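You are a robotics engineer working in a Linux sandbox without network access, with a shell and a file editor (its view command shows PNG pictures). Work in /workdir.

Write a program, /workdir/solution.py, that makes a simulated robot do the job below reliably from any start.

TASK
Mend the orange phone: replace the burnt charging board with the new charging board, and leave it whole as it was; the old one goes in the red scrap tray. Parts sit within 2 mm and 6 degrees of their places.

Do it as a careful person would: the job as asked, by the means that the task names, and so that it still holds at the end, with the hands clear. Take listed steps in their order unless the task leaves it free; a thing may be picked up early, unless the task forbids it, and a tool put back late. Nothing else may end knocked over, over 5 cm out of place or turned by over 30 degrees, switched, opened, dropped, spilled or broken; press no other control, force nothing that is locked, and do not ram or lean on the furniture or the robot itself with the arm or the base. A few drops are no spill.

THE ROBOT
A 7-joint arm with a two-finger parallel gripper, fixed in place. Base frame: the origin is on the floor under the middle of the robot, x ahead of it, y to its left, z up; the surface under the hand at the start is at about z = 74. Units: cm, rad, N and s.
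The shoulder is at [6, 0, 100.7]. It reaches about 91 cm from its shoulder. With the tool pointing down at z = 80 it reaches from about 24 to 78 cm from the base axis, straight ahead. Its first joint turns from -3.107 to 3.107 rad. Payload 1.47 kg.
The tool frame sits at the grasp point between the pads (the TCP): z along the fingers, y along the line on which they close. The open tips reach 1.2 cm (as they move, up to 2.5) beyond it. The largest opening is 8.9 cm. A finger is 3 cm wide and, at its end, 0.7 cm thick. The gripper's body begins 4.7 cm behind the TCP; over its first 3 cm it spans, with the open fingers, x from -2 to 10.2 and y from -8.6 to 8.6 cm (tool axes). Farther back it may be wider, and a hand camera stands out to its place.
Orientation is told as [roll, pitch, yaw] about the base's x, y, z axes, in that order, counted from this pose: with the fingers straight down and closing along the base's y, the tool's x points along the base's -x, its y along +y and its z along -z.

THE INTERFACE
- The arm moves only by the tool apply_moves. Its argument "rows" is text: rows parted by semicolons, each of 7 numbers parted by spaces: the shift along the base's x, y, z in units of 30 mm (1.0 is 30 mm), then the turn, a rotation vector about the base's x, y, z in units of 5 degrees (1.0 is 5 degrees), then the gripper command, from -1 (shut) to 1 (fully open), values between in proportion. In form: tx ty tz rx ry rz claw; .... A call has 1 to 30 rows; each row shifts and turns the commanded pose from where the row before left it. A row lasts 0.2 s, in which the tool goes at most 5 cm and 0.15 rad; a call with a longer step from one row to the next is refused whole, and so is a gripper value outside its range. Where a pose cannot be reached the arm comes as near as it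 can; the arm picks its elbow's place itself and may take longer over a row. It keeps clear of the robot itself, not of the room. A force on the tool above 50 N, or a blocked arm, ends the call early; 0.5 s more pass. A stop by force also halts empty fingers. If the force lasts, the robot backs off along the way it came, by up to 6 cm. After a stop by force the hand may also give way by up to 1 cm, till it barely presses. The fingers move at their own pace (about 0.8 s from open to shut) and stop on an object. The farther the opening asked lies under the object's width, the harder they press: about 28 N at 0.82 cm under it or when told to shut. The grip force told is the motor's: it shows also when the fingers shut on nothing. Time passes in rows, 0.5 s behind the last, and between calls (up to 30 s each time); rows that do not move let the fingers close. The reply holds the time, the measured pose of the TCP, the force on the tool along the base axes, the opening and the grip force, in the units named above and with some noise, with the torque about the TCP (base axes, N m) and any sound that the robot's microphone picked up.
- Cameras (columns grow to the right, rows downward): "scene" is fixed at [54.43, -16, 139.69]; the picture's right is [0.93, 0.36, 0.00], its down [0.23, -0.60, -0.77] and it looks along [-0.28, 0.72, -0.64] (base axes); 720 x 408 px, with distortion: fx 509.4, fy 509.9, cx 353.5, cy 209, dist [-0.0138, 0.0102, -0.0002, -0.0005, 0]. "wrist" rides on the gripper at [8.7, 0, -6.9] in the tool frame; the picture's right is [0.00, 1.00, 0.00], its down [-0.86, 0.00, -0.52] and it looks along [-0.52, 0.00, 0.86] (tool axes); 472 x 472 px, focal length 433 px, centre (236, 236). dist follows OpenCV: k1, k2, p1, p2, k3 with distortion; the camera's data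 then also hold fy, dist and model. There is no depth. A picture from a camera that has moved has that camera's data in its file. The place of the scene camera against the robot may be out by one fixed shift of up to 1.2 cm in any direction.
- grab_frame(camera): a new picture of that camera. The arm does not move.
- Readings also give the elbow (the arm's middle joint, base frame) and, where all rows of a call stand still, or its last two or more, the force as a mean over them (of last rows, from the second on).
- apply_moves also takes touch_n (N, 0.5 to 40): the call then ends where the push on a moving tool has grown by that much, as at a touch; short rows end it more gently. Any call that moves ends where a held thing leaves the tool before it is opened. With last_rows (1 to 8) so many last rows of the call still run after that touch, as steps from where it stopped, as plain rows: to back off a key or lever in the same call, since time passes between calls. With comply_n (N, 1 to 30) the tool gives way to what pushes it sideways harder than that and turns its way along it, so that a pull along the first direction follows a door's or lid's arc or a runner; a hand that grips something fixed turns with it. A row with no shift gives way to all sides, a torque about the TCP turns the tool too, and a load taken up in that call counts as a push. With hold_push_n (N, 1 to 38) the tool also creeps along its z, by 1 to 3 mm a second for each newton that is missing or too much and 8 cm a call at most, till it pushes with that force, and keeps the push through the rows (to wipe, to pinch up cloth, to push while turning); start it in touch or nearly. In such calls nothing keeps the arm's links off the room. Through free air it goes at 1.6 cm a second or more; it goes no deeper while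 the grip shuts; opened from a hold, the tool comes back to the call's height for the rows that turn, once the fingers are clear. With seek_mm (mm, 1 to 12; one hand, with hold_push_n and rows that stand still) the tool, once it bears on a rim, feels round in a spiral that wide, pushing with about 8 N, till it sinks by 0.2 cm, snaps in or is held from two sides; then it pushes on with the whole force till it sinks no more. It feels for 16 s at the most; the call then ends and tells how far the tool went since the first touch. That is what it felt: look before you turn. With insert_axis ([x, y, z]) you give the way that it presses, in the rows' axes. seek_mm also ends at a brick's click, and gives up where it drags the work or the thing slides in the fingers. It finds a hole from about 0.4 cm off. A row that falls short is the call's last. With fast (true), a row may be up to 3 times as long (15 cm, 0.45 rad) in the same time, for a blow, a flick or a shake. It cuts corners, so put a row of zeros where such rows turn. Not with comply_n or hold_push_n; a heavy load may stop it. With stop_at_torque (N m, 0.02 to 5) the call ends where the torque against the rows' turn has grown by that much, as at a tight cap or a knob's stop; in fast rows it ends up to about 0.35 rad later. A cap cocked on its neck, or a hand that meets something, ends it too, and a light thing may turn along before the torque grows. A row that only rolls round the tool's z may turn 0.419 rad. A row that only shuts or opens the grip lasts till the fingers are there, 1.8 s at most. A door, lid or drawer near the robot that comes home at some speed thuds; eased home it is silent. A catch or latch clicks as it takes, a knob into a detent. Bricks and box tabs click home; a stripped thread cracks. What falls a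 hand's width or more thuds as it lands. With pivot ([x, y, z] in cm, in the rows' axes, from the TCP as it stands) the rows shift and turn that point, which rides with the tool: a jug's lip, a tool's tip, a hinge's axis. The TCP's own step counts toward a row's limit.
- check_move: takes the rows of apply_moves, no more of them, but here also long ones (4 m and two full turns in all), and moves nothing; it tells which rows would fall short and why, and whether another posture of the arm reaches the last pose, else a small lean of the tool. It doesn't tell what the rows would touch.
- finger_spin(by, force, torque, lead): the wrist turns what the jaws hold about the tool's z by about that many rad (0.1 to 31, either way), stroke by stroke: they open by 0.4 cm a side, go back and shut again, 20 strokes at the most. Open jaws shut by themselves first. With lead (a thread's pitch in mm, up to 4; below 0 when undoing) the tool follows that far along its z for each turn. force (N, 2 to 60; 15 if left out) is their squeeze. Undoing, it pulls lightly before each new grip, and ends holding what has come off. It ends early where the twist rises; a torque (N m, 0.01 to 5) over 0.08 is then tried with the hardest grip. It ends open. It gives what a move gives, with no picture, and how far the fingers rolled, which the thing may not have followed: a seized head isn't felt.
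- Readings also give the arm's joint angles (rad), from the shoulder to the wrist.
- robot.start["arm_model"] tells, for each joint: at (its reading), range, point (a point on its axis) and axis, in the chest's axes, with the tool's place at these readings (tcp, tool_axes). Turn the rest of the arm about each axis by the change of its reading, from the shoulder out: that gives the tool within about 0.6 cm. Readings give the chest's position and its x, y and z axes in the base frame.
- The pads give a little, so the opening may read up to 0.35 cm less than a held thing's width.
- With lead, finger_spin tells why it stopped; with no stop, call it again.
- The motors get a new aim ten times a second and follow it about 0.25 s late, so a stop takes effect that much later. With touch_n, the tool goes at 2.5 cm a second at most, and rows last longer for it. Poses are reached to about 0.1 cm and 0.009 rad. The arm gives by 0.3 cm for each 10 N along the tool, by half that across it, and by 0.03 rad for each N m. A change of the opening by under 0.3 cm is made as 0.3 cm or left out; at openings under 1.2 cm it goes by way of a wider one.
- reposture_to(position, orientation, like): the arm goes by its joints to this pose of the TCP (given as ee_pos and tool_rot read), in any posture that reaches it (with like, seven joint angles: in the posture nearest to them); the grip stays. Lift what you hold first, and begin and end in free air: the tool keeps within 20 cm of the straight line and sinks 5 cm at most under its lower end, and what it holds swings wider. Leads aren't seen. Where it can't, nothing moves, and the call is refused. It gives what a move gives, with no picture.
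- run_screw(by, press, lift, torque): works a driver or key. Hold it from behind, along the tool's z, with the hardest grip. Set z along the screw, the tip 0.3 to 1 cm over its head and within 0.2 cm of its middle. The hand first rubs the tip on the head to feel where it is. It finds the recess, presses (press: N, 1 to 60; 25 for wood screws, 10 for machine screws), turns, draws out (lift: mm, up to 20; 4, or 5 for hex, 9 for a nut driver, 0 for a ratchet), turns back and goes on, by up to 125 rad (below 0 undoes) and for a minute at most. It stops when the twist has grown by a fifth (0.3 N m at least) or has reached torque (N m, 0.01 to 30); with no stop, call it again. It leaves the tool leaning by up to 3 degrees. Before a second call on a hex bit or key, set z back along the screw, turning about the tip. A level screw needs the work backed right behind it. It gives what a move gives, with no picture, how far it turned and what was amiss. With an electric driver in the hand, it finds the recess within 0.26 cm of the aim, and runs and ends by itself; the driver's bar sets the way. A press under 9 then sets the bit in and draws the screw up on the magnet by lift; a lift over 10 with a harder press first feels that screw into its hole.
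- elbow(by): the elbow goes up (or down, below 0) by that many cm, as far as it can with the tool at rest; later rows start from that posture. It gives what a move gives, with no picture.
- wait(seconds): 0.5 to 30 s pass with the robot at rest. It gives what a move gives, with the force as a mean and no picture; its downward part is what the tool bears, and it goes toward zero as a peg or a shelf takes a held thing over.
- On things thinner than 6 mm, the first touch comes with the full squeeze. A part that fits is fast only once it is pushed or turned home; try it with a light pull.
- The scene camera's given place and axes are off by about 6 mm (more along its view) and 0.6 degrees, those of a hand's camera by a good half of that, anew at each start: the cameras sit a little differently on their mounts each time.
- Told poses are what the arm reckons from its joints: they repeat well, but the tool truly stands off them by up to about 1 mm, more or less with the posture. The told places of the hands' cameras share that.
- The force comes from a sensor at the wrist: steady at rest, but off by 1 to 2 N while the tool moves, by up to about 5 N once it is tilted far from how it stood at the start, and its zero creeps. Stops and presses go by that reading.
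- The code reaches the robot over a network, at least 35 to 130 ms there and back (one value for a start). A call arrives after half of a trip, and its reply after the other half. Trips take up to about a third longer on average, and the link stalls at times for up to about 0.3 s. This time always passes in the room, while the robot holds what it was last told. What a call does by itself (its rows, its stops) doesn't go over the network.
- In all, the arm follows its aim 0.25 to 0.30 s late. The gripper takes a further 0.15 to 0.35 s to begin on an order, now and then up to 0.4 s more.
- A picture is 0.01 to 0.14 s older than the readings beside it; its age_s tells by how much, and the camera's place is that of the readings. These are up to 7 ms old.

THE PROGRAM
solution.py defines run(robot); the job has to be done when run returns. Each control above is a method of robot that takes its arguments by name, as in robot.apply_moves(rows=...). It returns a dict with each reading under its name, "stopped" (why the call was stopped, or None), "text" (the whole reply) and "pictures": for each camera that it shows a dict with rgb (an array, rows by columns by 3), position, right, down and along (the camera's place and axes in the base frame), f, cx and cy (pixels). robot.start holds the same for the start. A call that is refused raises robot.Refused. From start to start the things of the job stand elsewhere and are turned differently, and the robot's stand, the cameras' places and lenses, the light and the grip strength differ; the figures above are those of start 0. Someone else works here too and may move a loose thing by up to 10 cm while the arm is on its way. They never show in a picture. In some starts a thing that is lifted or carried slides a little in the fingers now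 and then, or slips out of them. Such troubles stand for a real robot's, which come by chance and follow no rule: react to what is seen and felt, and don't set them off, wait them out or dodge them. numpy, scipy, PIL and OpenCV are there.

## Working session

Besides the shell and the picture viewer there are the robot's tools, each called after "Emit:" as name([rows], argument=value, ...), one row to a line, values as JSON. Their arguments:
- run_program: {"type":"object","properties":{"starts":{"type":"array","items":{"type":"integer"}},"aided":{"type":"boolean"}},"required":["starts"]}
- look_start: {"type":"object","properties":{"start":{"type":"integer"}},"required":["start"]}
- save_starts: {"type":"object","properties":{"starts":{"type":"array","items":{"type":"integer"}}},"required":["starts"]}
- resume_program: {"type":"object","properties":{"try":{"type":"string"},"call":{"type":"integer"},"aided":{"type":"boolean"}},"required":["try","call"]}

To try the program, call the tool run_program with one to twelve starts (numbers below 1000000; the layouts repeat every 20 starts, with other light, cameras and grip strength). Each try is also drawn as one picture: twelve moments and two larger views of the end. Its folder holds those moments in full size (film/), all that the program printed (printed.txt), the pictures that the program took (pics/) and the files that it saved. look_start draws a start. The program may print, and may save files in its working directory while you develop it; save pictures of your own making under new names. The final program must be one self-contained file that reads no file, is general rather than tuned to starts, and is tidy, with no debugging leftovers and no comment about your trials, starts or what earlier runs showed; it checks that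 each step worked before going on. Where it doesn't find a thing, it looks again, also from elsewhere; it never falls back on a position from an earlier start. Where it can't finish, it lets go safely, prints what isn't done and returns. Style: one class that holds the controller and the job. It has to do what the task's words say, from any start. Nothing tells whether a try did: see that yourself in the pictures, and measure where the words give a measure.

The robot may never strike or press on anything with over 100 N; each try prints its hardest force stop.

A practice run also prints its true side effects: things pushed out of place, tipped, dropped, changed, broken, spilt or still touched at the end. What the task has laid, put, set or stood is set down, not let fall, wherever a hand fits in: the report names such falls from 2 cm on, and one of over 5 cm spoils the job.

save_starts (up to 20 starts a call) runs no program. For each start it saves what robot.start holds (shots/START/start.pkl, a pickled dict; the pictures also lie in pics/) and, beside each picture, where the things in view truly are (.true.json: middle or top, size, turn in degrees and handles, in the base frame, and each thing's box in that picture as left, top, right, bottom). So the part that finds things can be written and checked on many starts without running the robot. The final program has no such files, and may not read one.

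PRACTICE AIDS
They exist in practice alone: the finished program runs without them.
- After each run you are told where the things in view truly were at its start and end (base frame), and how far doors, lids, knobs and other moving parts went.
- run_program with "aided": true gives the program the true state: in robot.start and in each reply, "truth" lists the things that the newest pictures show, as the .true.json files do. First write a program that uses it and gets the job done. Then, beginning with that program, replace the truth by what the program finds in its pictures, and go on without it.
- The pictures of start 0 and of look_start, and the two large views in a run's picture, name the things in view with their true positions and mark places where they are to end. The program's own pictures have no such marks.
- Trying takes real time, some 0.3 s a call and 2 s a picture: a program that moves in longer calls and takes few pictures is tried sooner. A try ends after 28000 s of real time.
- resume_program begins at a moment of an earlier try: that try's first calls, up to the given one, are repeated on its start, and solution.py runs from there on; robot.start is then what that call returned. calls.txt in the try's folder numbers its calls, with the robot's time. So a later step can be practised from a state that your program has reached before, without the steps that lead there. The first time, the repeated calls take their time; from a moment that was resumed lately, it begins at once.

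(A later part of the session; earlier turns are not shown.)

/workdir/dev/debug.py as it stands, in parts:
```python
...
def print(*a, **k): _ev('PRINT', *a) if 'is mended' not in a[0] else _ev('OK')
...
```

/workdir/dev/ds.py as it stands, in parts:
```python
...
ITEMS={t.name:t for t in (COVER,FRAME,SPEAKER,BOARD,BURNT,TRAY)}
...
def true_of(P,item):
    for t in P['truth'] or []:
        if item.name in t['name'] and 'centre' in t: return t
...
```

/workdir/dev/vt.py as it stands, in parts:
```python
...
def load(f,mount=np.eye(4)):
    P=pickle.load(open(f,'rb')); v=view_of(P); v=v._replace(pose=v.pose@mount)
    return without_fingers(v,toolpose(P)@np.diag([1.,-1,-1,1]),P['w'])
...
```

```bash
cd /workdir && cat dev/job.py
```

```text
# ---------------------------------------------------------------- the job

# Heights over the table.
TRAY_FLOOR = 0.4
REST_TOP = 1.1
PIN_TOP = 3.3
CARRY_HEIGHT = 4.4
EMPTY_HEIGHT = 5.5

# Where a part sits in the jig's frame, how much wider than the part the fingers come down,
# and the height of the fingertips over its underside in the grip.
Handling = namedtuple("Handling", "seat margin bite")
HANDLING = {
    COVER.name: Handling(pose_of(0, 0, 2.55), 1.6, 0.15),
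    FRAME.name: Handling(pose_of(0, 0, 2.55), 1.4, 0.13),
    SPEAKER.name: Handling(pose_of(-4.6, 0, 2.97), 1.0, -0.08),
    BURNT.name: Handling(pose_of(-4.6, 0, 2.65), 0.8, -0.06),
    BOARD.name: Handling(pose_of(-4.6, 0, 2.65), 0.8, -0.06),
}
SMALL_PARTS = (SPEAKER, BURNT, BOARD)

# Where the search for the tray and for the new board begins, in the jig's frame.
FIRST_LOOKS = {TRAY.name: pose_of(2, 24), BOARD.name: pose_of(-4, -13, REST_TOP)}
# Further places to look from (x, y, yaw), counted from where a search begins.
LOOKOUTS = ((0, 0, 0), (0, 0, 1.3), (0, 0, -1.3), (-10, 0, 0), (0, 13, 0), (0, -13, 0), (-10, 13, 0), (-10, -13, 0),
            (-4, 26, 0), (-4, -26, 0), (-4, 39, 0), (-4, -39, 0))
PIN_SEARCH = ((0, 0), (-0.1, 0), (0.1, 0), (0, 0.1), (0, -0.1), (-0.2, 0), (0.2, 0))

WIDE = 8.9
SQUEEZE = 0.9
PRESS_LIMIT = 40
FLAT = (1, 1, 0.02, 0, 0, 0.2)
LOOSE = (1, 1, 1, 0.3, 0.3, 0.2)
MOUNT_SLACK = (0.5, 0.5, 0.5, 0.01, 0.01, 0.01)
FAR_REACHES = (24, 16, 10, 6, 4, 2, 2)
GOOD = 0.5

# A way to grip a part: the hand's pose, the width between the pads, the hand's turn against
# the part, and whether the part can go into the phone in this grip.
Grasp = namedtuple("Grasp", "pose width turn square")


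class Trouble(Exception):
    """A step can't be finished."""


class Slipped(Exception):
    """The part is no longer in the fingers."""


class PhoneMender:
    """Moves the arm and does the job. The hand's frame is at the TCP, x towards its camera and z up."""

    def __init__(self, robot):
        self.robot = robot
        self.reading = robot.start
        self.aim = self.hand()
        self.opening = WIDE
        self.mount = np.eye(4)
        self.table = 74.0
        self.jig = None
        self.places = {}
        self.held = None
        self.grip = None
        self.snapped = False

    # ------------------------------------------------------------ arm

    def hand(self):
        pose = pose_of(*self.reading["ee_pos"])
        pose[:3, :3] = Rotation.from_euler("xyz", self.reading["tool_rot"]).as_matrix() * (-1, -1, 1)
        return pose

    def wrist_angle(self, goal):
        """The last joint's angle at a pose, not yet brought into one turn."""
        swing = wrap(np.arctan2(goal[1, 3], goal[0, 3]) - np.arctan2(self.aim[1, 3], self.aim[0, 3]))
        return self.reading["joint angles"][6] + swing - wrap(yaw_of(goal) - yaw_of(self.aim))

    def awkwardness(self, pose):
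        """Zero where the wrist can take a pose and the hand stays clear of the leaflet behind the jig."""
        outline = place(np.linalg.inv(self.jig) @ pose, [(10.2, 0, 5), (0, 8.6, 5), (0, -8.6, 5)])
        near_leaflet = (outline[:, 0] - 8.5 - 0.5 * outline[:, 2]).max()
        return 100 * max(0, abs(wrap(self.wrist_angle(pose))) - 2.85) + max(0, near_leaflet)

    def facing(self, pose):
        """The pose, or the same turned half round if that is less awkward."""
        return min((pose, pose @ pose_of(rz=np.pi)), key=self.awkwardness)

    def path_to(self, goal, step):
        """Poses along the straight way to a goal; the hand turns the way round that the wrist allows."""
        start = self.aim
        wrist = self.wrist_angle(goal)
        turn = wrap(yaw_of(goal) - yaw_of(start)) + wrist - wrap(wrist)
        lean = offset(level(start), start)[3:], offset(level(goal), goal)[3:]
        shift = goal[:3, 3] - start[:3, 3]
        swing = abs(turn) + np.linalg.norm(lean[1] - lean[0])
        count = int(np.ceil(max(np.linalg.norm(shift) / step, swing / 0.13, 1)))
        return [pose_of(*(start[:3, 3] + share * shift), rz=yaw_of(start) + share * turn)
                @ pose_of(0, 0, 0, *(lean[0] + share * (lean[1] - lean[0])))
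                for share in np.arange(1, count + 1) / count]

    def follow(self, path, touch=None):
        """Runs through poses, a row for each. Tells whether the move was stopped."""
        for first in range(0, len(path), 30):
            poses = [self.aim] + path[first:first + 30]
            rows = []
            for before, after in zip(poses, poses[1:]):
                turn = Rotation.from_matrix(after[:3, :3] @ before[:3, :3].T).as_rotvec(degrees=True)
                row = (*(after[:3, 3] - before[:3, 3]) / 3, *turn / 5, 2 * self.opening / WIDE - 1)
                rows.append(" ".join(f"{value:.5f}" for value in row))
            self.reading = self.robot.apply_moves(rows=";".join(rows), **({"touch_n": touch} if touch else {}))
            self.aim = self.nearest_on(poses) if self.reading["stopped"] else poses[-1]
            self.snapped |= "snap" in str(self.reading.get("heard"))
            if self.held and self.reading["grip_width"] < self.opening + SQUEEZE / 2:
                raise Slipped
            if self.reading["stopped"]:
                return True
        return False

    def nearest_on(self, poses):
        """The pose on a path at which the hand has stopped."""
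        hand = self.hand()
        steps = [before @ pose_of(*share * offset(before, after))
                 for before, after in zip(poses, poses[1:]) for share in np.linspace(0, 1, 11)]
        return min(steps, key=lambda pose: np.linalg.norm(offset(pose, hand) * (1, 1, 1, 10, 10, 10)))

    def move(self, goal, step=3.0, touch=None):
        return self.follow(self.path_to(goal, step), touch)

    def set_fingers(self, opening):
        self.opening = opening
        self.follow([self.aim])

    def lowest(self, pose):
        """The height of the lowest corner of the fingers, or of what they hold, with the hand at a pose."""
        side = self.opening / 2 + 1
        corners = box(pose, (-1.5, 1.5), (-side, side), [-tip_reach(self.opening + SQUEEZE if self.held else 2)])
        if self.held:
            corners = np.r_[corners, underside(self.held, pose @ self.grip)]
        return corners[:, 2].min()

    def overhead(self, pose):
        """The pose, raised where need be to pass over the phone and all that lies about it."""
        return raised(pose, max(0, self.table + (CARRY_HEIGHT if self.held else EMPTY_HEIGHT) - self.lowest(pose)))

    def travel(self, goal):
        """Goes to a pose, or to the place overhead if the pose is down among the things."""
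        for corner in (self.overhead(self.aim), self.overhead(goal)):
            if np.abs(offset(self.aim, corner)).max() > 0.01 and self.move(corner, 2.0 if self.held else 3.0):
                raise Trouble("the arm was stopped on its way: " + self.reading["stopped"])

    def descend(self, goal, touch=3.0):
        """Goes down to a pose, slowly at the end. Tells whether it touched something on the way."""
        if self.aim[2, 3] - goal[2, 3] > 1.3 and self.move(raised(goal, 0.9), 0.3, touch + 1):
            return True
        return self.move(goal, 0.1, touch)

    def settle(self, goal, sideways, height=0.1):
        """Comes down on a pose close by, again and again, till the joints' play leaves the hand right on it."""
        if np.abs(offset(self.aim, goal)).max() > 0.001:
            self.move(goal)
        limits = np.array([sideways, sideways, height, 0.009, 0.009, 0.009])
        for _ in range(12):
            miss = offset(self.hand(), goal)
            if (np.abs(miss) <= limits).all() or self.reading["contact_force"][2] > 2:
                break
            gain = np.where(np.abs(miss) > (0.15, 0.15, 0.15, 0.012, 0.012, 0.012), 0.8, 0.4)
            better = self.aim @ pose_of(*gain * miss)
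            self.follow([raised(better, 0.3), better])
        self.aim = goal

    def feel_top(self, part, pose):
        """Lowers the fingertips onto a part, and tells how much higher it is than it would be at a pose."""
        self.opening = min(part.width - 0.7, 3.9)
        goal = raised(pose, part.height + tip_reach(self.opening))
        self.travel(goal)
        if not (self.move(raised(goal, 0.7), 0.3, 3) or self.move(raised(goal, -1), 0.1, 2)):
            raise Trouble(f"the {part.name} can't be felt where it was seen")
        return self.reading["ee_pos"][2] - goal[2, 3]

    def press(self):
        """Pushes down step by step, giving way sideways, till clips snap or the push is of no use."""
        height = self.reading["ee_pos"][2]
        for _ in range(20):
            force = np.array(self.reading["contact_force"])
            if self.snapped or force[2] > PRESS_LIMIT or self.reading["ee_pos"][2] < height - 0.4:
                break
            self.move(pose_of(*(0.04 * force[:2]), -0.15) @ self.aim)
        self.move(self.hand())

    # ------------------------------------------------------------ eyes

    def look(self):
        view = view_of(self.robot.grab_frame(camera="wrist")["pictures"]["wrist"])
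        return without_fingers(view._replace(pose=view.pose @ self.mount), self.hand(), self.reading["grip_width"])

    def look_from(self, pose):
        self.travel(self.aim)
        self.opening = WIDE
        self.travel(pose)
        return self.look()

    def spot_phone(self, view):
        """The jig's pose if the picture shows the orange phone in it, else None."""
        fits = []
        for spot in blobs(view, ORANGE, self.table + PHONE.height):
            if np.hypot(*spot[:2]) < 85:
                cover = search(COVER, view, [spot - (0, 0, COVER.height)], 4, FLAT)[0]
                fits.append(fit(PHONE, [view], level(cover.pose, self.table), (0.5, 0.5, 0.5, 0, 0, 0.05)))
        best = max(fits, key=lambda found: found.quality, default=None)
        return level(best.pose, self.table) if best and best.quality >= GOOD else None

    def phone_views(self, home):
        """Pictures that may show the phone: the scene's, then both cameras' with the arm swung about."""
        yield view_of(self.robot.start["pictures"]["scene"])
        for swing in (0, 0.3, 0.6, -0.3, -0.6, -0.9):
            yield self.look_from(pose_of(rz=swing) @ home)
            yield view_of(self.robot.grab_frame(camera="scene")["pictures"]["scene"])

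    def survey(self):
        """Finds the jig, the table's height and the hand camera's error on its mount."""
        home = raised(self.aim, max(0, self.table + 31 - self.aim[2, 3]))
        self.travel(home)
        for view in self.phone_views(home):
            jig = self.spot_phone(view)
            if jig is None:
                continue
            self.travel(level(jig @ pose_of(-2), home[2, 3]))
            jig = self.spot_phone(self.look_from(jig @ pose_of(0, 0, 22)))
            if jig is not None and self.measure_jig(jig):
                return
            self.travel(level(self.aim, home[2, 3]))
        raise Trouble("the orange phone can't be found")

    def measure_jig(self, jig):
        views = [self.look_from(jig @ pose_of(x, y, z, rz=yaw))
                 for x, y, z, yaw in ((4, 0, 20, 0), (0, 5, 15, 1.3), (0, -5, 15, -1.3), (-3, 0, 12, 0))]
        self.table += self.feel_top(PHONE, jig)
        found, mount = fit(PHONE, views, level(jig, self.table), FLAT, MOUNT_SLACK, FAR_REACHES)
        if found.quality < GOOD:
            return False
        self.jig, self.mount = level(found.pose, self.table), self.mount @ mount
        self.places = {part.name: self.seat(part) for part in (COVER, FRAME, SPEAKER, BURNT)}
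        return True

    def seat(self, part):
        return self.jig @ HANDLING[part.name].seat

    def sightings(self, item):
        """Where a thing may be: where it was last, then whatever looks like it from further up."""
        if item.name in self.places:
            yield self.places[item.name]
        last = self.places.get(item.name, self.jig @ FIRST_LOOKS.get(item.name, np.eye(4)))
        centre = pose_of(*last[:2, 3], self.table, rz=yaw_of(self.jig))
        heights = (0,) if item is TRAY else (0.2, 1.3, 2.7)
        for x, y, yaw in LOOKOUTS:
            over = self.facing(centre @ pose_of(x, y, 17, rz=yaw)) @ pose_of(2)
            if not 30 < np.hypot(*over[:2, 3]) < 74:
                continue
            view = self.look_from(over)
            spots = [np.r_[place(over, (-3, 0, 0))[:2], self.table + height] for height in heights]
            for found in search(item, view, spots, 11, LOOSE)[:2]:
                if found.quality >= 0.4:
                    turned = item is SPEAKER and abs(offset(last, found.pose)[5]) > np.pi / 2
                    yield found.pose @ pose_of(rz=np.pi * turned)

    def measure(self, item, guess):
        """A thing's pose from close views of where it is guessed to be, or None if it isn't there."""
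        over = self.facing(raised(level(guess), item.height + 7.5))
        side = np.sign(wrap(self.wrist_angle(over)))
        views = [self.look_from(over @ pose_of(rz=side))]
        for yaw in (0, 1.7 * side):
            views.append(self.look_from(over @ pose_of(rz=yaw)))
            found = fit(item, views, guess, LOOSE, reaches=FAR_REACHES[1:])
            if found.quality >= GOOD:
                break
        rivals = [other for other in SMALL_PARTS if item in SMALL_PARTS and other is not item]
        if found.quality < GOOD or any(likeness(other, views, found.pose) > found.quality for other in rivals):
            return None
        if np.ptp(underside(item, found.pose)[:, 2]) > 0.45:
            return found.pose
        floors = [self.places[item.name][2, 3]] if item.name in self.places else []
        floors += [self.table, self.table + REST_TOP] + ([] if item is TRAY else [self.seat(item)[2, 3]])
        floor = next((height for height in floors if abs(height - found.pose[2, 3]) < 0.3), None)
        return level(fit(item, views[1:2], level(found.pose, floor), FLAT, reaches=FAR_REACHES[3:]).pose, floor)

    def locate(self, item):
        for guess in self.sightings(item):
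            pose = self.measure(item, guess)
            if pose is not None:
                self.places[item.name] = pose
                return pose
        raise Trouble(f"the {item.name} can't be found")

    def free_spot(self, part, yaw):
        """The bare piece of table nearest to a part's seat with room for it and the fingers."""
        cell, half = 0.25, 16
        room = np.array([part.width + HANDLING[part.name].margin + 3, max(part.length, 3) + 2])
        for side in (10, -10):
            plane = self.jig @ pose_of(-6, side, rz=yaw)
            taken = clutter(self.look_from(self.jig @ pose_of(0, side, 27)), plane, half, cell)
            rows, columns = np.nonzero(cv2.dilate(taken, np.ones((room / cell).astype(int)), borderValue=1) == 0)
            spots = place(plane, np.c_[columns * cell - half, rows * cell - half, np.zeros(len(rows))])
            depth = place(np.linalg.inv(self.jig), spots)[:, 0]
            spots = spots[(depth <= -1) & (depth >= -16)]
            if len(spots):
                nearest = np.argmin(np.linalg.norm(spots - self.seat(part)[:3, 3], axis=1))
                return pose_of(*spots[nearest], rz=yaw_of(plane))
        raise Trouble(f"there is no room to lay down the {part.name}")

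    def check_grip(self):
        """Measures how the held part lies in the hand. Tells whether it is seen there, and about level."""
        view, expected = self.look(), self.hand() @ self.grip
        found = max((fit(self.held, [view], expected, (0.5, 0.1, 0.5, 0, 0.1, 0.03), reaches=reaches)
                     for reaches in (FAR_REACHES, FAR_REACHES[3:])), key=lambda found: found.quality)
        if found.quality >= GOOD:
            self.grip = np.linalg.inv(self.hand()) @ found.pose
        return found.quality >= GOOD and tilt_of(self.grip) < 0.12

    # ------------------------------------------------------------ handling

    def grasps(self, part, lying, deeper):
        """The ways to grip a part as it lies, the best first. The hand leans only as far as it has to."""
        seated = np.linalg.norm(offset(self.seat(part), lying)[:3]) < 0.5
        bite = HANDLING[part.name].bite - deeper - (0.12 if part in SMALL_PARTS and not seated else 0)
        ranked = []
        for turn, length, width in ((0, part.length, part.width), (np.pi / 2, part.width, part.length)):
            for shift in np.array([0, -1, 1]) * (length / 4 + 0.6):
                base = lying @ pose_of(rz=turn) @ pose_of(shift)
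                lean = np.arcsin(base[2, 1])
                base = pose_of(*base[:3, 3], rz=np.arctan2(-base[0, 1], base[1, 1])) @ pose_of(rx=lean)
                pose = self.facing(base @ pose_of(z=bite + tip_reach(width)))
                if width < WIDE - 2 and abs(lean) < 0.5 and self.awkwardness(pose) < 0.5:
                    miss = offset(lying, pose)
                    square = shift == 0 and np.linalg.norm(miss[3:]) < 0.06
                    grasp = Grasp(pose, width, wrap(yaw_of(pose) - yaw_of(lying)), square)
                    ranked.append((10 * abs(lean) + 0.3 * abs(shift) + 0.1 * turn, grasp))
        return [grasp for _, grasp in sorted(ranked, key=lambda pair: pair[0])]

    def straddle(self, part, lying, grasp):
        """Brings the open fingers down on both sides of a part. Tells whether they got low enough."""
        self.opening = grasp.width + HANDLING[part.name].margin
        slope = np.abs(grasp.pose[:3, 2] @ lying[:3, :2]).max()
        hover = grasp.pose @ pose_of(z=part.height + 0.4 + 1.5 * slope)
        self.travel(hover)
        if self.descend(hover):
            return False
        self.settle(hover, 0.1)
        goal = grasp.pose
        if self.descend(goal):
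            tips = self.hand() @ pose_of(z=-tip_reach(self.opening))
            if offset(lying, tips)[2] > 0.55 * part.height + slope:
                return False
            goal = goal @ pose_of(z=offset(goal, tips)[2] + tip_reach(grasp.width) - 0.06)
        self.settle(goal, 0.08, 0.05)
        return True

    def lift(self, part, lying):
        """Draws the gripped part out of its seat, slowly, and up to the height at which it is carried."""
        self.held, self.grip, self.snapped = part, np.linalg.inv(self.hand()) @ lying, False
        self.move(self.overhead(self.aim @ pose_of(z=1)), 0.3)
        for _ in range(5):
            if self.reading["contact_force"][2] > -6:
                return
            self.move(raised(self.aim, 0.2))
        raise Trouble(f"the {part.name} doesn't come off")

    def withdraw(self, opening):
        self.set_fingers(opening)
        self.move(self.overhead(self.aim @ pose_of(z=1)), 1.0)

    def let_go(self):
        """Notes where the held part is, opens the fingers and takes them away."""
        part, self.held = self.held, None
        self.places[part.name] = self.hand() @ self.grip
        self.withdraw(self.opening + SQUEEZE + HANDLING[part.name].margin)

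    def set_down(self, *spots):
        """Lays the held part on the first of these spots that is free, with the hand turned as the spot is."""
        for spot in spots:
            goal = level(spot) @ pose_of(*-self.grip[:2, 3])
            goal = raised(goal, spot[2, 3] - underside(self.held, goal @ self.grip)[:, 2].min())
            self.travel(goal)
            touched = self.descend(raised(goal, -0.5))
            if touched and (self.hand()[2, 3] < goal[2, 3] + 1.0 or spot is spots[-1]):
                return self.let_go()
        raise Trouble(f"nothing bears the {self.held.name}")

    def line_up(self, pose):
        """Brings the held part exactly to a pose just above its seat. Tells whether the grip allows that."""
        self.travel(pose @ np.linalg.inv(self.grip))
        if not self.check_grip():
            return False
        goal = pose @ np.linalg.inv(self.grip)
        self.travel(goal)
        if self.descend(goal):
            return False
        self.settle(goal, 0.03)
        return True

    def bring(self, part, has_arrived, deliver):
        """Looks at a part and takes it on towards its place, again and again till it is there.

        Where the fingers are in the way of something, the next grasp is tried; where they close
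        on the wrong width, a higher or a deeper one. A part that can't be gripped square is
        laid on the table first.
        """
        blocked, deeper = 0, 0.0
        for _ in range(20):
            lying = self.locate(part)
            if has_arrived(part, lying):
                return
            grasps = self.grasps(part, lying, deeper)
            if not grasps:
                raise Trouble(f"the {part.name} lies where it can't be gripped")
            grasp = grasps[blocked % len(grasps)]
            if grasp.square and self.is_on_table(part, lying):
                spare = lying
            else:
                spare = self.free_spot(part, -grasp.turn / 2) @ pose_of(rz=grasp.turn)
            if not self.straddle(part, lying, grasp):
                blocked += 1
                self.withdraw(self.opening)
                continue
            self.set_fingers(grasp.width - SQUEEZE)
            excess = self.reading["grip_width"] - grasp.width
            if abs(excess) > 0.2:
                deeper -= 0.08 * np.sign(excess)
                self.withdraw(grasp.width + HANDLING[part.name].margin)
                continue
            blocked, deeper = 0, 0.0
            try:
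                self.lift(part, lying)
                if grasp.square:
                    deliver(part, spare)
                else:
                    self.set_down(spare)
            except Slipped:
                self.let_go()
        raise Trouble(f"the {part.name} doesn't get to its place")

    # ------------------------------------------------------------ steps

    def is_on_table(self, part, lying):
        return underside(part, lying)[:, 2].max() < self.table + 0.2

    def lay_aside(self, part, spare):
        self.set_down(spare)

    def is_in_tray(self, part, lying):
        x, y, z = np.abs(offset(self.locate(TRAY), lying)[:3])
        return x < TRAY.length / 2 - 0.5 and y < TRAY.width / 2 - 0.5 and z < TRAY.height - 0.6

    def lay_in_tray(self, part, spare):
        self.set_down(self.facing(level(self.places[TRAY.name], self.table + TRAY_FLOOR)), spare)

    def gap_under(self, part, lying):
        """How far a part stands above its seat, by touch; infinite where it is seen to lie elsewhere."""
        if (np.abs(offset(self.seat(part), lying)) > (0.3, 0.3, 0.5, 0.1, 0.3, 0.1)).any():
            return np.inf
        return self.feel_top(part, self.seat(part))

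    def is_on_pins(self, part, lying):
        return self.gap_under(part, lying) < 0.17

    def put_on_pins(self, part, spare):
        seat = self.seat(part)
        hover = self.table + PIN_TOP + 0.3 - seat[2, 3]
        for x, y in PIN_SEARCH:
            if not self.line_up(seat @ pose_of(x, y, hover)):
                break
            self.descend(raised(self.aim, -hover - 0.15), touch=2)
            if (self.hand() @ self.grip)[2, 3] < self.table + PIN_TOP - 0.17:
                return self.let_go()
        self.set_down(spare)

    def is_clipped(self, part, lying):
        """Tells whether a part is home; one that only rests on its clips is pressed with the fingertips first."""
        gap = self.gap_under(part, lying)
        if 0.09 < gap < 0.5 and not self.snapped:
            self.press()
            gap = self.gap_under(part, lying)
        return gap <= (0.2 if self.snapped else 0.09)

    def clip_on(self, part, spare):
        seat = self.seat(part)
        if self.line_up(raised(seat, 1.3)):
            self.descend(raised(self.aim, -1.5), touch=5)
            if (self.hand() @ self.grip)[2, 3] < seat[2, 3] + 0.4:
                self.press()
                return self.let_go()
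        self.set_down(spare)

    def stand_clear(self):
        """Sets down whatever is still held, right where the hand is, and lifts the hand away."""
        if self.held:
            with suppress(Slipped):
                self.descend(raised(self.aim, self.table - 0.5 - self.lowest(self.aim)))
            self.let_go()
        self.move(raised(self.aim, max(1, self.table + 18 - self.aim[2, 3])))

    def mend(self):
        steps = [
            ("take off the back cover", COVER, self.is_on_table, self.lay_aside),
            ("take out the inner frame", FRAME, self.is_on_table, self.lay_aside),
            ("take out the loudspeaker", SPEAKER, self.is_on_table, self.lay_aside),
            ("put the burnt board in the scrap tray", BURNT, self.is_in_tray, self.lay_in_tray),
            ("fit the new board", BOARD, self.is_on_pins, self.put_on_pins),
            ("refit the loudspeaker", SPEAKER, self.is_on_pins, self.put_on_pins),
            ("refit the inner frame", FRAME, self.is_clipped, self.clip_on),
            ("refit the back cover", COVER, self.is_clipped, self.clip_on),
        ]
        try:
            self.survey()
            while steps:
                self.bring(*steps[0][1:])
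                steps.pop(0)
            print("The phone is mended and the burnt board is in the scrap tray.")
        except (Trouble, self.robot.Refused) as trouble:
            print(f"Stopped: {trouble}. Not done: {', '.join(step[0] for step in steps)}.")
        self.stand_clear()


def run(robot):
    PhoneMender(robot).mend()
```

```bash
cd /workdir && cat dev/debug.py dev/build.sh dev/ds.py dev/vt.py; ls runs
```

```text
# ======== practice harness
import pickle, sys, traceback, builtins
_log = open('log.txt', 'w')
_events = []
def _p(*a): builtins.print(*a, file=_log, flush=True)
def _ev(*a): _p('EVENT', *a); _events.append(' '.join(map(str, a)))
def print(*a, **k): _ev('PRINT', *a) if 'is mended' not in a[0] else _ev('OK')
_fit = fit
def _s(p):
    v = vector_of(p); return f"[{v[0]:.2f} {v[1]:.2f} {v[2]:.2f}] yaw {np.degrees(yaw_of(p)):.1f} tilt {np.degrees(np.arccos(np.clip(p[2,2],-1,1))):.1f}"
def _who(k=2):
    f = sys._getframe(k); names = []
    while f and len(names) < 5:
        if f.f_code.co_name not in ('look', 'look_from', 'follow', 'move', '<listcomp>', '<genexpr>', 'persist', 'run', 'apply_moves', 'action', 'mend', '<lambda>', 'call', 'bring'): names.append(f.f_code.co_name)
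        if f.f_code.co_name == 'mend': break
        f = f.f_back
    return '<'.join(names)
def fit(item, views, guess, slack, *a, **k):
    r = _fit(item, views, guess, slack, *a, **k)
    w = _who()
    if not w.startswith(('search', 'spot_phone', 'likeness')):
        F = r if isinstance(r, Fit) else r[0]
        _p(f"   fit {w} {item.name}: {_s(F.pose)} q {F.quality:.2f} shown {F.shown:.2f}", '' if F is r else vector_of(r[1]).round(4))
    return r
class _Robot:
    def __init__(s, r): s.r = r; s.start = r.start; s.Refused = r.Refused; s.n = 0; s.job = None; s.prev = {}; s.inhand = None; s.last = r.start; s.open_from = None; s.truth = []
    def watch(s, o):
        j = s.job
        for t in o.get('truth') or []:
            if 'centre' not in t: continue
            key = (t['centre'], t['yaw'], t.get('tilt'))
            old = s.prev.get(t['name'])
            if old != key:
                _p('        TRUE', t['name'], *key, t.get('foot_top_z'))
                held = j.held.name if j.held else 'nothing'
                if old and np.linalg.norm(np.subtract(old[0], key[0])) > 0.45 and held not in t['name'] and t['name'] not in s.touched and 'battery' not in t['name']:
                    _ev(s.n, 'MOVED', t['name'], old, '->', key)
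                s.touched.discard(t['name'])
            s.prev[t['name']] = key
            if j.held and j.held.name in t['name']:
                rel = offset(j.hand(), pose_of(*t['centre'], rz=np.radians(t['yaw'])))
                rel = np.r_[rel[:3], t.get('tilt') or 0]
                if s.inhand is not None and (np.abs(rel - s.inhand) > (0.22, 0.25, 0.22, 3)).any(): _ev(s.n, 'SLID', t['name'], s.inhand.round(2), rel.round(2))
                s.inhand = rel
    touched = set()
    def __getattr__(s, name):
        def call(**k):
            s.n += 1; j = s.job
            if j.held: s.touched.add(('orange ' if 'cover' in j.held.name else '') + j.held.name)
            else: s.inhand = None
            if s.open_from:
                rows = k['rows'].split(';'); i, claw = s.open_from; s.open_from = None
                k['rows'] = ';'.join(r if n < i else ' '.join(r.split()[:6] + [str(claw)]) for n, r in enumerate(rows))
            o = getattr(s.r, name)(**k)
            if name == 'grab_frame':
                P = dict(o['pictures'][k['camera']])
                P.update(truth=o.get('truth'), ee_pos=j.reading['ee_pos'], tool_rot=j.reading['tool_rot'], w=j.reading['grip_width'], who=_who(), mount=j.mount, jig=j.jig,
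                         held=j.held.name if j.held else None, grip=j.grip, places=dict(j.places), camera=k['camera'], table=j.table)
                pickle.dump(P, open(f'p{s.n:03d}.pkl', 'wb'))
                _p(f"{s.n} PIC {_who()}")
                s.watch(o); s.truth = o.get('truth') or []
            else:
                w = _who(); s.last = o
                if o['stopped'] or o.get('heard') or not w.startswith('settle'):
                    _p(f"{s.n} t{o['clock']:.0f} {w} {o['ee_pos']} tip {o['ee_pos'][2] - tip_reach(o['grip_width']):.2f} F {o['contact_force']} w {o['grip_width']} ff {o['finger_force']} q7 {o['joint angles'][6]:.1f}",
                          o.get('heard') or '', ('TOUCH' if 'changed by as much' in o['stopped'] else o['stopped']) if o['stopped'] else '')
                if o['stopped'] and 'changed by as much' not in o['stopped']: _ev(s.n, 'STOP', w, j.held and j.held.name, o['ee_pos'], o['stopped'][:40])
                if o.get('heard') and not any(x in str(o['heard']) for x in ('pop', 'snap')): _ev(s.n, 'HEARD', o['heard'])
            return o
        return call
_search, _likeness = search, likeness
def search(item, *a, **k):
    R = _search(item, *a, **k)
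    if not _who().startswith('spot_phone'):
        for F in R[:3]: _p(f"   search {item.name}: {_s(F.pose)} q {F.quality:.2f} shown {F.shown:.2f}")
    return R
def likeness(item, *a):
    q = _likeness(item, *a); _p(f"      rival {item.name} {q:.2f}"); return q
class _Job(PhoneMender):
    drops = 0
    def follow(self, path, touch=None):
        if self.held and self.drops < _MAXDROPS and sys._getframe(2).f_code.co_name == 'travel' and np.linalg.norm(path[-1][:2, 3] - self.aim[:2, 3]) > 3 \
                and any(p in self.held.name for p in _DROPPARTS) and _rng.random() < _PDROP:
            self.drops += 1
            path = self.path_to(path[-1], 1.2); k = int(_rng.integers(len(path)))
            if k > 24: super().follow(path[:k - 20]); path = path[k - 20:]; k = 20
            path = ([self.aim] + path + [path[-1]] * 3)[:k + 3]
            self.robot.open_from = (k, 2 * (self.opening + 2.2) / WIDE - 1)
            super().follow(path)
            _ev(self.robot.n, 'INJECT', self.held.name, offset(self.jig, self.aim)[:2].round(1))
            self.set_fingers(self.opening)
            _ev('not dropped?')
        return super().follow(path, touch)
    def lift(self, part, lying):
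        self.lifts = getattr(self, 'lifts', '') + part.name[0].upper() if part.name[0] != 'b' else getattr(self, 'lifts', '') + part.name[:2]
        return super().lift(part, lying)
    def straddle(self, part, lying, grasp):
        ok = super().straddle(part, lying, grasp); self.tries = getattr(self, 'tries', 0) + 1
        if not ok or not grasp.square: _ev(self.robot.n, 'GRASP', part.name, 'turn %.0f' % np.degrees(grasp.turn), 'shift %.1f' % offset(grasp.pose, lying)[0], 'lean %.0f' % np.degrees(tilt_of(grasp.pose)), 'ok' if ok else 'BLOCKED')
        return ok
    def feel_top(self, part, pose):
        g = super().feel_top(part, pose); _p('   FELT', part.name, round(g, 2)); self.felt = getattr(self, 'felt', []) + [round(float(g), 2)]; return g
    def locate(self, item):
        if item.name in self.places and self.places[item.name][2, 3] < self.table + 0.3 and _rng.random() < _PMOVE:
            a = _rng.uniform(0, 6.28); r = _rng.uniform(1, 10)
            self.places[item.name] = pose_of(r * np.cos(a), r * np.sin(a)) @ self.places[item.name]; _ev('FAKEMOVE', item.name, round(r, 1))
        pose = super().locate(item)
        for t in self.robot.truth:
            if item.name in t['name'] and 'centre' in t:
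                c = place(pose, (0, 0, item.height / 2)); err = c - t['centre']; dy = np.degrees(wrap(2 * (yaw_of(pose) - np.radians(t['yaw'] + 90))) / 2)
                _p(f"   LOCATED {item.name} rel {offset(self.jig, pose)[:3].round(2)} {_s(pose)} err {err.round(2)} dyaw {dy:.1f} true tilt {t.get('tilt')}")
                if np.abs(err).max() > 0.35: _ev(self.robot.n, 'MISLOCATED', item.name, err.round(2))
                if (t.get('tilt') or 0) > 3: _ev(self.robot.n, 'TILTED', item.name, t['tilt'], offset(self.jig, pose)[:3].round(1))
        return pose
def run(robot):
    global _rng
    _rng = np.random.default_rng(int(np.asarray(robot.start['pictures']['scene']['rgb']).sum()) + _SEED)
    r = _Robot(robot); r.job = _Job(r); r.watch(robot.start)
    try: r.job.mend()
    except Exception as e: traceback.print_exc(file=_log); _ev('EXC', repr(e))
    _log.flush()
    builtins.print('\n'.join(e[:170] for e in _events[:24]))
    builtins.print('END', getattr(r.job, 'lifts', ''), 'tries', getattr(r.job, 'tries', 0), 'felt', getattr(r.job, 'felt', []))
#!/bin/sh
# build.sh [dbg [pdrop maxdrops parts pmove seed]]
cd /workdir
if [ "$1" = dbg ]; then cat dev/vision.py dev/job.py dev/debug.py > solution.py
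echo "_PDROP, _MAXDROPS, _DROPPARTS, _PMOVE, _SEED = ${2:-0}, ${3:-0}, '${4:-e,o}'.split(','), ${5:-0}, ${6:-0}" >> solution.py
else cat dev/vision.py dev/job.py > solution.py; fi
python3 -c "import ast;ast.parse(open('solution.py').read())" && wc -l solution.py
"""groups of measuring views from logs"""
from vt import *
import re, vision
ITEMS={t.name:t for t in (COVER,FRAME,SPEAKER,BOARD,BURNT,TRAY)}
def groups(pattern):
    for r in sorted(glob.glob(pattern)):
        pics=[]; name=None
        for l in open(r+'/log.txt'):
            m=re.match(r'(\d+) PIC (\w+)',l)
            if m and m.group(2)=='measure': pics.append(f'{r}/p{int(m.group(1)):03d}.pkl'); continue
            m=re.match(r'\s+fit measure\S* (.*?): \[',l)
            if m and pics:
                if len(pics)>=2: yield ITEMS[m.group(1)],pics[-2:]
                pics=[]
def true_of(P,item):
    for t in P['truth'] or []:
        if item.name in t['name'] and 'centre' in t: return t
def views_of(files):
    Ps=[pickle.load(open(f,'rb')) for f in files]
    return Ps,[load(f,P['mount']) for f,P in zip(files,Ps)]
if __name__=='__main__':
    for item,files in groups(sys.argv[1]):
        Ps,V=views_of(files); t=true_of(Ps[-1],item)
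        if not t: continue
        z=t['foot_top_z'][0]; jig=Ps[0]['jig']; tab=Ps[0]['table']
        fl=min([0,.4,.8,1.1,2.55,2.65,2.97],key=lambda h:abs(74+h+item.height/2-t['centre'][2]))
        g=pose_of(*t['centre'][:2],tab+fl,rz=np.radians(t['yaw']+90))
        F=fit(item,V,g,(1,1,0.02,0,0,.2),reaches=(12,8,5,3,2,2)); Z=fit(item,V,F.pose,(1,1,1,0,0,.2),reaches=(3,2,2)); L=fit(item,V,g,(1,1,1,.3,.3,.2),reaches=(12,8,5,3,2,2)); L2=fit(item,V,F.pose,(1,1,1,.3,.3,.2),reaches=(3,2,2))
        print(files[0][5:],item.name[:8],fl,'flat q %.2f'%F.quality,offset(g,F.pose)[:2].round(2),'| z %.2f q %.2f'%(Z.pose[2,3]-g[2,3],Z.quality),'| loose z %.2f t %.1f q %.2f'%(L.pose[2,3]-g[2,3],np.degrees(tilt_of(L.pose)),L.quality),'| from flat z %.2f t %.1f q %.2f'%(L2.pose[2,3]-g[2,3],np.degrees(tilt_of(L2.pose)),L2.quality))
import sys,pickle,time,glob; sys.path.insert(0,'dev')
from vision import *
def toolpose(P):
    T=np.eye(4); T[:3,:3]=Rotation.from_euler('xyz',P['tool_rot']).as_matrix()@np.diag([-1.,1,-1]); T[:3,3]=P['ee_pos']; return T
def load(f,mount=np.eye(4)):
    P=pickle.load(open(f,'rb')); v=view_of(P); v=v._replace(pose=v.pose@mount)
    return without_fingers(v,toolpose(P)@np.diag([1.,-1,-1,1]),P['w'])
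def draw(item,v,pose,sc=2,im=None):
    if im is None:
        im=np.clip(v.image*(0.6+0.4*v.clear[...,None])+40*(1-v.clear[...,None]),0,255).astype(np.uint8)[...,::-1].copy(); im=cv2.resize(im,None,fx=sc,fy=sc,interpolation=cv2.INTER_CUBIC)
    pts,px,ac,found,ins=match_edges(item,v,pose,2)
    p=project(v,place(pose,pts)); miss=((p-px)*ac).sum(1)
    for q,f,m,i in zip(p,found,miss,ins):
        if i: cv2.circle(im,tuple(np.round((q+0.5)*sc-0.5).astype(int)),1,(0,255,0) if f and abs(m)<1 else (0,0,255),-1)
    return im
def s(F): 
    v=vector_of(F.pose); return f'{v[:3].round(3)} yaw {np.degrees(yaw_of(F.pose)):.2f} tilt {np.degrees(tilt_of(F.pose)):.1f} q {F.quality:.2f} shown {F.shown:.2f}'
if __name__=='__main__':
    fs=['002_start7/ph0','002_start7/ph2','004_start7/ph0','004_start7/in0','004_start7/in2','004_start7/cgrip','003_start7/held']
    V=[load(f'runs/{f}.pkl') for f in fs]
    t=time.time(); F,M=fit(JIG,V,pose_of(47,14,74),[1,1,0.02,0,0,0.1],[.5,.5,.5,.01,.01,.01],reaches=(24,16,10,6,4,2,2)); print(s(F),vector_of(M).round(4),time.time()-t)
    np.save('dev/m7.npy',M)
    T=[('004_start7/ph0',COVER,(47,14,76.55)),('004_start7/cover',COVER,(44,28,74)),('004_start7/cgrip',COVER,(47,14,76.55)),('004_start7/in0',FRAME,(47,14,76.55)),('007_start7/f3',FRAME,(33,22,74)),('006_start7/f1',FRAME,(47,14,76.55)),
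       ('008_start7/t0',SPEAKER,(33,12,74)),('007_start7/s1',SPEAKER,(42,14,76.97)),('007_start7/s4',SPEAKER,(42,14,76.97)),('002_start7/bd',BOARD,(43,1,75.1)),('008_start7/t6',BOARD,(43,1,75.1)),('009_start7/t8',BOARD,(42,14,77.9)),('010_start7/u0',BOARD,(42,14,76.65)),
       ('007_start7/s5',BURNT,(42,14,76.65)),('008_start7/t3',BURNT,(51,41,74.4)),('008_start7/t3',TRAY,(51,41,74))]
    ims=[]
    for f,item,spot in T:
        v=load(f'runs/{f}.pkl',M); t=time.time()
        C=candidates(item,v,spot,8); t1=time.time()-t
        Fs=[fit(item,[v],c,[1,1,0.02,0,0,0.2]) for c in C]
        B=max(Fs,key=lambda F:F.quality)
        B2=fit(item,[v],B.pose,[1,1,1,.2,.2,.2],reaches=(3,2,2))
        print(f,item.name,s(B),[round(float(F.quality),2) for F in Fs],'%.1f %.1f'%(t1,time.time()-t)); print('      free',s(B2))
        ims.append(draw(item,v,B.pose,1))
    cv2.imwrite('pics/a.png',np.vstack([np.hstack(ims[i:i+4]) for i in range(0,16,4)]))
002_start7
003_start7
004_start7
005_start7
006_start7
007_start7
008_start7
009_start7
010_start7
011_start7
012_start7
013_start7
014_start7
015_start0
015_start1
015_start7
016_start0
017_start1
018_start0
018_start1
018_start2
018_start3
018_start4
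018_start5
019_start10
019_start11
019_start12
019_start13
019_start14
019_start6
019_start8
019_start9
020_start14
020_start6
021_start14
021_start15
021_start16
```

```bash
cd /workdir && ls runs/021_start14 | head -80 | tr '\n' ' '; echo; grep -n -E "PIC|fit |search|rival|LOCATED|EVENT" runs/021_start14/log.txt | head -120; cat dev/rect.py; nproc
```

```text
calls.txt film film.png log.txt p004.pkl p006.pkl p008.pkl p010.pkl p012.pkl p018.pkl p020.pkl p022.pkl p037.pkl p039.pkl p041.pkl p043.pkl p045.pkl p059.pkl p061.pkl p063.pkl p065.pkl p067.pkl p080.pkl p082.pkl p084.pkl p086.pkl p088.pkl p090.pkl p092.pkl p094.pkl p108.pkl p110.pkl p112.pkl p114.pkl p116.pkl p118.pkl p120.pkl p122.pkl p131.pkl p140.pkl p142.pkl p148.pkl p150.pkl p159.pkl p166.pkl p168.pkl p174.pkl p176.pkl p186.pkl p206.pkl p208.pkl p214.pkl p216.pkl p225.pkl p243.pkl p245.pkl pics printed.txt solution.py 
9:4 PIC survey
12:6 PIC measure_jig<survey
14:8 PIC measure_jig<survey
16:10 PIC measure_jig<survey
18:12 PIC measure_jig<survey
23:   fit measure_jig<survey phone in its jig: [33.90 39.55 73.96] yaw 45.2 tilt 0.0 q 0.92 shown 0.92 [-0.2238 -0.04   -0.2736 -0.0029  0.0044 -0.0095]
26:18 PIC measure<locate<locate
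28:20 PIC measure<locate<locate
29:   fit measure<locate<locate back cover: [33.87 39.53 76.43] yaw 45.3 tilt 0.4 q 0.95 shown 1.00 
30:   fit measure<locate<locate back cover: [33.91 39.56 76.51] yaw 45.3 tilt 0.0 q 0.90 shown 1.00 
31:   LOCATED back cover rel [ 0.02 -0.    2.55] [33.91 39.56 76.51] yaw 45.3 tilt 0.0 err [ 0.01 -0.04 -0.05] dyaw 0.3 true tilt 0
33:22 PIC free_spot
47:37 PIC measure<locate<locate
51:39 PIC measure<locate<locate
52:   fit measure<locate<locate back cover: [24.87 46.75 73.93] yaw 45.3 tilt 0.4 q 0.94 shown 1.00 
53:   fit measure<locate<locate back cover: [24.88 46.75 73.95] yaw 45.3 tilt 0.0 q 1.00 shown 1.00 
54:   LOCATED back cover rel [-1.25 11.47 -0.02] [24.88 46.75 73.94] yaw 45.3 tilt 0.0 err [-0.02 -0.05 -0.02] dyaw 0.3 true tilt 0
56:41 PIC measure<locate<locate
58:43 PIC measure<locate<locate
59:   fit measure<locate<locate inner frame: [33.90 39.52 76.54] yaw 45.3 tilt 0.5 q 0.87 shown 1.00 
60:   fit measure<locate<locate inner frame: [33.88 39.52 76.51] yaw 45.4 tilt 0.0 q 0.96 shown 1.00 
61:   LOCATED inner frame rel [-0.03 -0.01  2.55] [33.88 39.52 76.51] yaw 45.4 tilt 0.0 err [-0.02 -0.08 -0.02] dyaw 0.4 true tilt 0
63:45 PIC free_spot
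77:59 PIC measure<locate<locate
81:61 PIC measure<locate<locate
82:   fit measure<locate<locate inner frame: [15.92 37.13 74.01] yaw 45.4 tilt 0.4 q 0.86 shown 1.00 
83:   fit measure<locate<locate inner frame: [15.87 37.11 73.93] yaw 45.4 tilt 0.0 q 0.91 shown 1.00 
84:   LOCATED inner frame rel [-14.44  11.07  -0.03] [15.87 37.11 73.93] yaw 45.4 tilt 0.0 err [-0.03 -0.09 -0.1 ] dyaw 0.4 true tilt 0
86:63 PIC measure<locate<locate
90:65 PIC measure<locate<locate
91:   fit measure<locate<locate loudspeaker: [30.67 36.37 77.14] yaw 44.7 tilt 4.9 q 0.63 shown 1.00 
92:      rival burnt charging board 0.24
93:      rival new charging board 0.15
94:   fit measure<locate<locate loudspeaker: [30.59 36.28 76.93] yaw 45.1 tilt 0.0 q 0.66 shown 1.00 
95:   LOCATED loudspeaker rel [-4.65  0.04  2.97] [30.59 36.28 76.93] yaw 45.1 tilt 0.0 err [-0.11 -0.12 -0.09] dyaw 0.1 true tilt 0
97:67 PIC free_spot
110:80 PIC measure<locate<locate
114:82 PIC measure<locate<locate
115:   fit measure<locate<locate loudspeaker: [25.96 31.64 73.92] yaw 45.4 tilt 0.8 q 0.98 shown 1.00 
116:      rival burnt charging board 0.49
117:      rival new charging board 0.20
118:   fit measure<locate<locate loudspeaker: [25.98 31.66 73.95] yaw 45.6 tilt 0.0 q 1.00 shown 1.00 
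119:   LOCATED loudspeaker rel [-1.118e+01  6.000e-02 -1.000e-02] [25.98 31.66 73.95] yaw 45.6 tilt 0.0 err [-0.02 -0.04 -0.07] dyaw 0.6 true tilt 0
121:84 PIC measure<locate<locate
123:86 PIC measure<locate<locate
124:   fit measure<locate<locate burnt charging board: [30.65 36.40 76.72] yaw 45.1 tilt 2.4 q 0.84 shown 1.00 
125:      rival loudspeaker 0.40
126:      rival new charging board 0.40
127:   fit measure<locate<locate burnt charging board: [30.60 36.35 76.61] yaw 45.8 tilt 0.0 q 0.76 shown 1.00 
128:   LOCATED burnt charging board rel [-4.59  0.08  2.65] [30.60 36.35 76.61] yaw 45.8 tilt 0.0 err [-0.1  -0.05 -0.03] dyaw -0.2 true tilt 0
130:88 PIC sightings<locate<locate<is_in_tray
131:   search scrap tray: [26.15 46.59 74.21] yaw 136.9 tilt 4.1 q 0.88 shown 0.47
132:   search scrap tray: [17.79 61.63 73.71] yaw 49.0 tilt 10.6 q 0.80 shown 1.00
133:   search scrap tray: [17.73 59.42 74.07] yaw -41.8 tilt 0.6 q 0.38 shown 1.00
135:90 PIC measure<locate<locate<is_in_tray
137:92 PIC measure<locate<locate<is_in_tray
138:   fit measure<locate<locate<is_in_tray scrap tray: [25.75 46.35 74.17] yaw 134.5 tilt 12.5 q 0.62 shown 1.00 
139:   LOCATED scrap tray rel [-0.92 10.57  0.21] [25.75 46.35 74.17] yaw 134.5 tilt 12.5 err [  7.96 -15.72   0.19] dyaw 86.5 true tilt 0
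140:EVENT 92 MISLOCATED scrap tray [  7.96 -15.72   0.19]
142:94 PIC free_spot
154:108 PIC measure<locate<locate
157:110 PIC measure<locate<locate
158:   fit measure<locate<locate burnt charging board: [25.68 46.48 75.12] yaw 134.8 tilt 1.0 q 0.95 shown 1.00 
159:      rival loudspeaker 0.39
160:      rival new charging board 0.74
161:   fit measure<locate<locate burnt charging board: [25.72 46.43 75.03] yaw 134.3 tilt 0.0 q 0.98 shown 1.00 
162:   LOCATED burnt charging board rel [-0.88 10.65  1.07] [25.72 46.43 75.03] yaw 134.3 tilt 0.0 err [ 0.02 -0.07 -0.01] dyaw 0.3 true tilt 0
164:112 PIC measure<locate<locate<is_in_tray
166:114 PIC measure<locate<locate<is_in_tray
167:   fit measure<locate<locate<is_in_tray scrap tray: [25.75 46.32 73.86] yaw 134.8 tilt 12.2 q 0.65 shown 1.00 
168:   LOCATED scrap tray rel [-0.93 10.55 -0.11] [25.75 46.32 73.86] yaw 134.8 tilt 12.2 err [  7.95 -15.75  -0.12] dyaw 86.8 true tilt 0
169:EVENT 114 MISLOCATED scrap tray [  7.95 -15.75  -0.12]
171:116 PIC sightings<locate<locate
172:   search new charging board: [43.25 30.74 74.99] yaw 147.7 tilt 1.8 q 0.96 shown 1.00
173:   search new charging board: [43.70 28.58 74.29] yaw -114.1 tilt 2.8 q 0.29 shown 1.00
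174:   search new charging board: [45.54 33.33 76.45] yaw 130.3 tilt 6.0 q 0.28 shown 0.94
176:118 PIC measure<locate<locate
178:120 PIC measure<locate<locate
179:   fit measure<locate<locate new charging board: [43.27 30.80 75.13] yaw 148.0 tilt 1.1 q 0.88 shown 1.00 
180:      rival loudspeaker 0.23
181:      rival burnt charging board 0.61
182:   fit measure<locate<locate new charging board: [43.31 30.78 75.06] yaw 147.7 tilt 0.0 q 0.87 shown 1.00 
183:   LOCATED new charging board rel [  0.41 -12.86   1.1 ] [43.31 30.78 75.06] yaw 147.7 tilt 0.0 err [ 0.01 -0.02 -0.08] dyaw 0.7 true tilt 0
185:122 PIC free_spot
193:131 PIC check_grip<line_up<put_on_pins
195:   fit check_grip<line_up<put_on_pins new charging board: [30.57 36.35 78.53] yaw 45.7 tilt 0.9 q 0.74 shown 0.87 
196:   fit check_grip<line_up<put_on_pins new charging board: [30.57 36.35 78.53] yaw 45.7 tilt 0.9 q 0.74 shown 0.87 
203:140 PIC measure<locate<locate
206:142 PIC measure<locate<locate
207:   fit measure<locate<locate new charging board: [30.63 36.33 76.66] yaw 44.4 tilt 1.3 q 0.85 shown 1.00 
208:      rival loudspeaker 0.36
209:      rival burnt charging board 0.78
210:   fit measure<locate<locate new charging board: [30.71 36.41 76.86] yaw 45.2 tilt 0.0 q 0.73 shown 1.00 
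211:   LOCATED new charging board rel [-4.47  0.05  2.9 ] [30.71 36.41 76.87] yaw 45.2 tilt 0.0 err [0.01 0.01 0.23] dyaw 0.2 true tilt 0
218:148 PIC measure<locate<locate
220:150 PIC measure<locate<locate
221:   fit measure<locate<locate loudspeaker: [25.95 31.65 73.90] yaw 45.4 tilt 0.5 q 0.97 shown 1.00 
222:      rival burnt charging board 0.49
223:      rival new charging board 0.18
224:   fit measure<locate<locate loudspeaker: [25.97 31.68 73.95] yaw 45.6 tilt 0.0 q 1.00 shown 1.00 
225:   LOCATED loudspeaker rel [-1.117e+01  8.000e-02 -1.000e-02] [25.97 31.68 73.95] yaw 45.6 tilt 0.0 err [-0.03 -0.02 -0.07] dyaw 0.6 true tilt 0
233:159 PIC check_grip<line_up<put_on_pins
235:   fit check_grip<line_up<put_on_pins loudspeaker: [30.62 36.25 78.38] yaw 45.2 tilt 0.3 q 0.94 shown 0.84 
236:   fit check_grip<line_up<put_on_pins loudspeaker: [30.62 36.25 78.38] yaw 45.2 tilt 0.3 q 0.94 shown 0.84 
243:166 PIC measure<locate<locate
246:168 PIC measure<locate<locate
247:   fit measure<locate<locate loudspeaker: [30.67 36.28 76.97] yaw 45.4 tilt 2.9 q 0.65 shown 1.00 
248:      rival burnt charging board 0.29
249:      rival new charging board 0.19
250:   fit measure<locate<locate loudspeaker: [30.67 36.29 76.94] yaw 44.6 tilt 0.0 q 0.70 shown 1.00 
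251:   LOCATED loudspeaker rel [-4.59 -0.01  2.97] [30.67 36.29 76.94] yaw 44.6 tilt 0.0 err [-0.03 -0.01 -0.08] dyaw -0.4 true tilt 0
258:174 PIC measure<locate<locate
260:176 PIC measure<locate<locate
261:   fit measure<locate<locate inner frame: [15.89 37.10 73.96] yaw 45.3 tilt 0.1 q 0.90 shown 1.00 
262:   fit measure<locate<locate inner frame: [15.88 37.08 73.94] yaw 45.4 tilt 0.0 q 0.92 shown 1.00 
263:   LOCATED inner frame rel [-14.45  11.04  -0.03] [15.88 37.08 73.93] yaw 45.4 tilt 0.0 err [-0.02 -0.12 -0.1 ] dyaw 0.4 true tilt 0
272:186 PIC check_grip<line_up<clip_on
275:   fit check_grip<line_up<clip_on inner frame: [33.96 39.49 78.48] yaw 44.8 tilt 0.1 q 0.95 shown 0.92 
276:   fit check_grip<line_up<clip_on inner frame: [33.96 39.49 78.48] yaw 44.8 tilt 0.1 q 0.95 shown 0.92 
292:206 PIC measure<locate<locate
from ds import *
rows=[]
for want in (BURNT,SPEAKER,BOARD):
    row=[]
    for item,files in groups('runs/02[01]_*'):
        if item is not want: continue
        Ps,V=views_of(files); t=true_of(Ps[-1],item)
        if not t or np.linalg.norm(np.subtract(Ps[-1]['ee_pos'][:2],t['centre'][:2]))>0.5: continue
        g=pose_of(*t['centre'][:2],t['centre'][2]-item.height/2,rz=np.radians(t['yaw']+90))
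        F=fit(item,V[-1:],g,(.05,.05,.02,0,0,.01),reaches=(2,2))
        im,_=top_view(V[-1],raised(F.pose,0.29),1.25,2.75,0.0125)
        row.append(im)
    idx=np.linspace(0,len(row)-1,9).astype(int); rows.append(np.hstack([row[i] for i in idx]))
cv2.imwrite('pics/a.png',np.vstack(rows)[...,::-1])
2
```

```bash
cd /workdir && cat > dev/mk.py <<'EOF'
"""index of close views of things with truth"""
from ds import *
out=[]
for r in sorted(glob.glob('runs/01[89]_*')+glob.glob('runs/0[2-9]*')):
    fs=sorted(glob.glob(r+'/p[0-9]*.pkl'),key=lambda f:int(re.findall(r'p(\d+)\.pkl',f)[0])); prev=None
    for f in fs:
        P=pickle.load(open(f,'rb'))
        if P.get('held') or P.get('camera','wrist')!='wrist' or P.get('jig') is None: prev=None; continue
        if prev is not None:
            for it in ITEMS.values():
                t=true_of(P,it); t0=true_of(prev[1],it)
                if t and t0 and t['centre']==t0['centre'] and np.linalg.norm(np.subtract(P['ee_pos'][:2],t['centre'][:2]))<0.8 and np.linalg.norm(np.subtract(prev[1]['ee_pos'][:2],t['centre'][:2]))<2.5 and 6<P['ee_pos'][2]-t['centre'][2]<10 and abs(P['tool_rot'][2]-prev[1]['tool_rot'][2])>0.5:
                    out.append((it.name,[prev[0],f],t))
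        prev=(f,P)
pickle.dump(out,open('dev/pairs.pkl','wb'))
import collections
print(collections.Counter((n,round(t['centre'][2]-74,1)) for n,_,t in out))
EOF
python3 dev/mk.py; grep -h PIC runs/019_start6/log.txt | head -30
```

```text
Counter({('inner frame', 3.0): 18, ('burnt charging board', 2.8): 17, ('burnt charging board', 0.6): 15, ('scrap tray', 1.2): 15, ('loudspeaker', 3.2): 13, ('inner frame', 0.5): 12, ('back cover', 0.5): 11, ('new charging board', 2.8): 10, ('back cover', 3.1): 9, ('loudspeaker', 0.2): 9, ('new charging board', 1.3): 7, ('burnt charging board', 1.2): 7, ('burnt charging board', 3.8): 2, ('back cover', 4.0): 1})
3 PIC survey
5 PIC survey
7 PIC survey
9 PIC survey
11 PIC survey
18 PIC free_spot<take_out
20 PIC measure<locate<pick<take_out
22 PIC pick<take_out
27 PIC check_grip<pick<take_out
29 PIC check_grip<pick<take_out
37 PIC free_spot<take_out
39 PIC measure<locate<pick<take_out
41 PIC pick<take_out
44 PIC check_grip<pick<take_out
46 PIC check_grip<pick<take_out
53 PIC free_spot<take_out
55 PIC measure<locate<pick<take_out
57 PIC pick<take_out
60 PIC check_grip<pick<take_out
62 PIC check_grip<pick<take_out
69 PIC sightings<locate<scrap
71 PIC measure<locate<scrap
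73 PIC measure<locate<pick<scrap
75 PIC pick<scrap
78 PIC check_grip<pick<scrap
80 PIC check_grip<pick<scrap
82 PIC scrap
88 PIC sightings<locate<pick<put_on_pins
90 PIC measure<locate<pick<put_on_pins
94 PIC pick<put_on_pins
```

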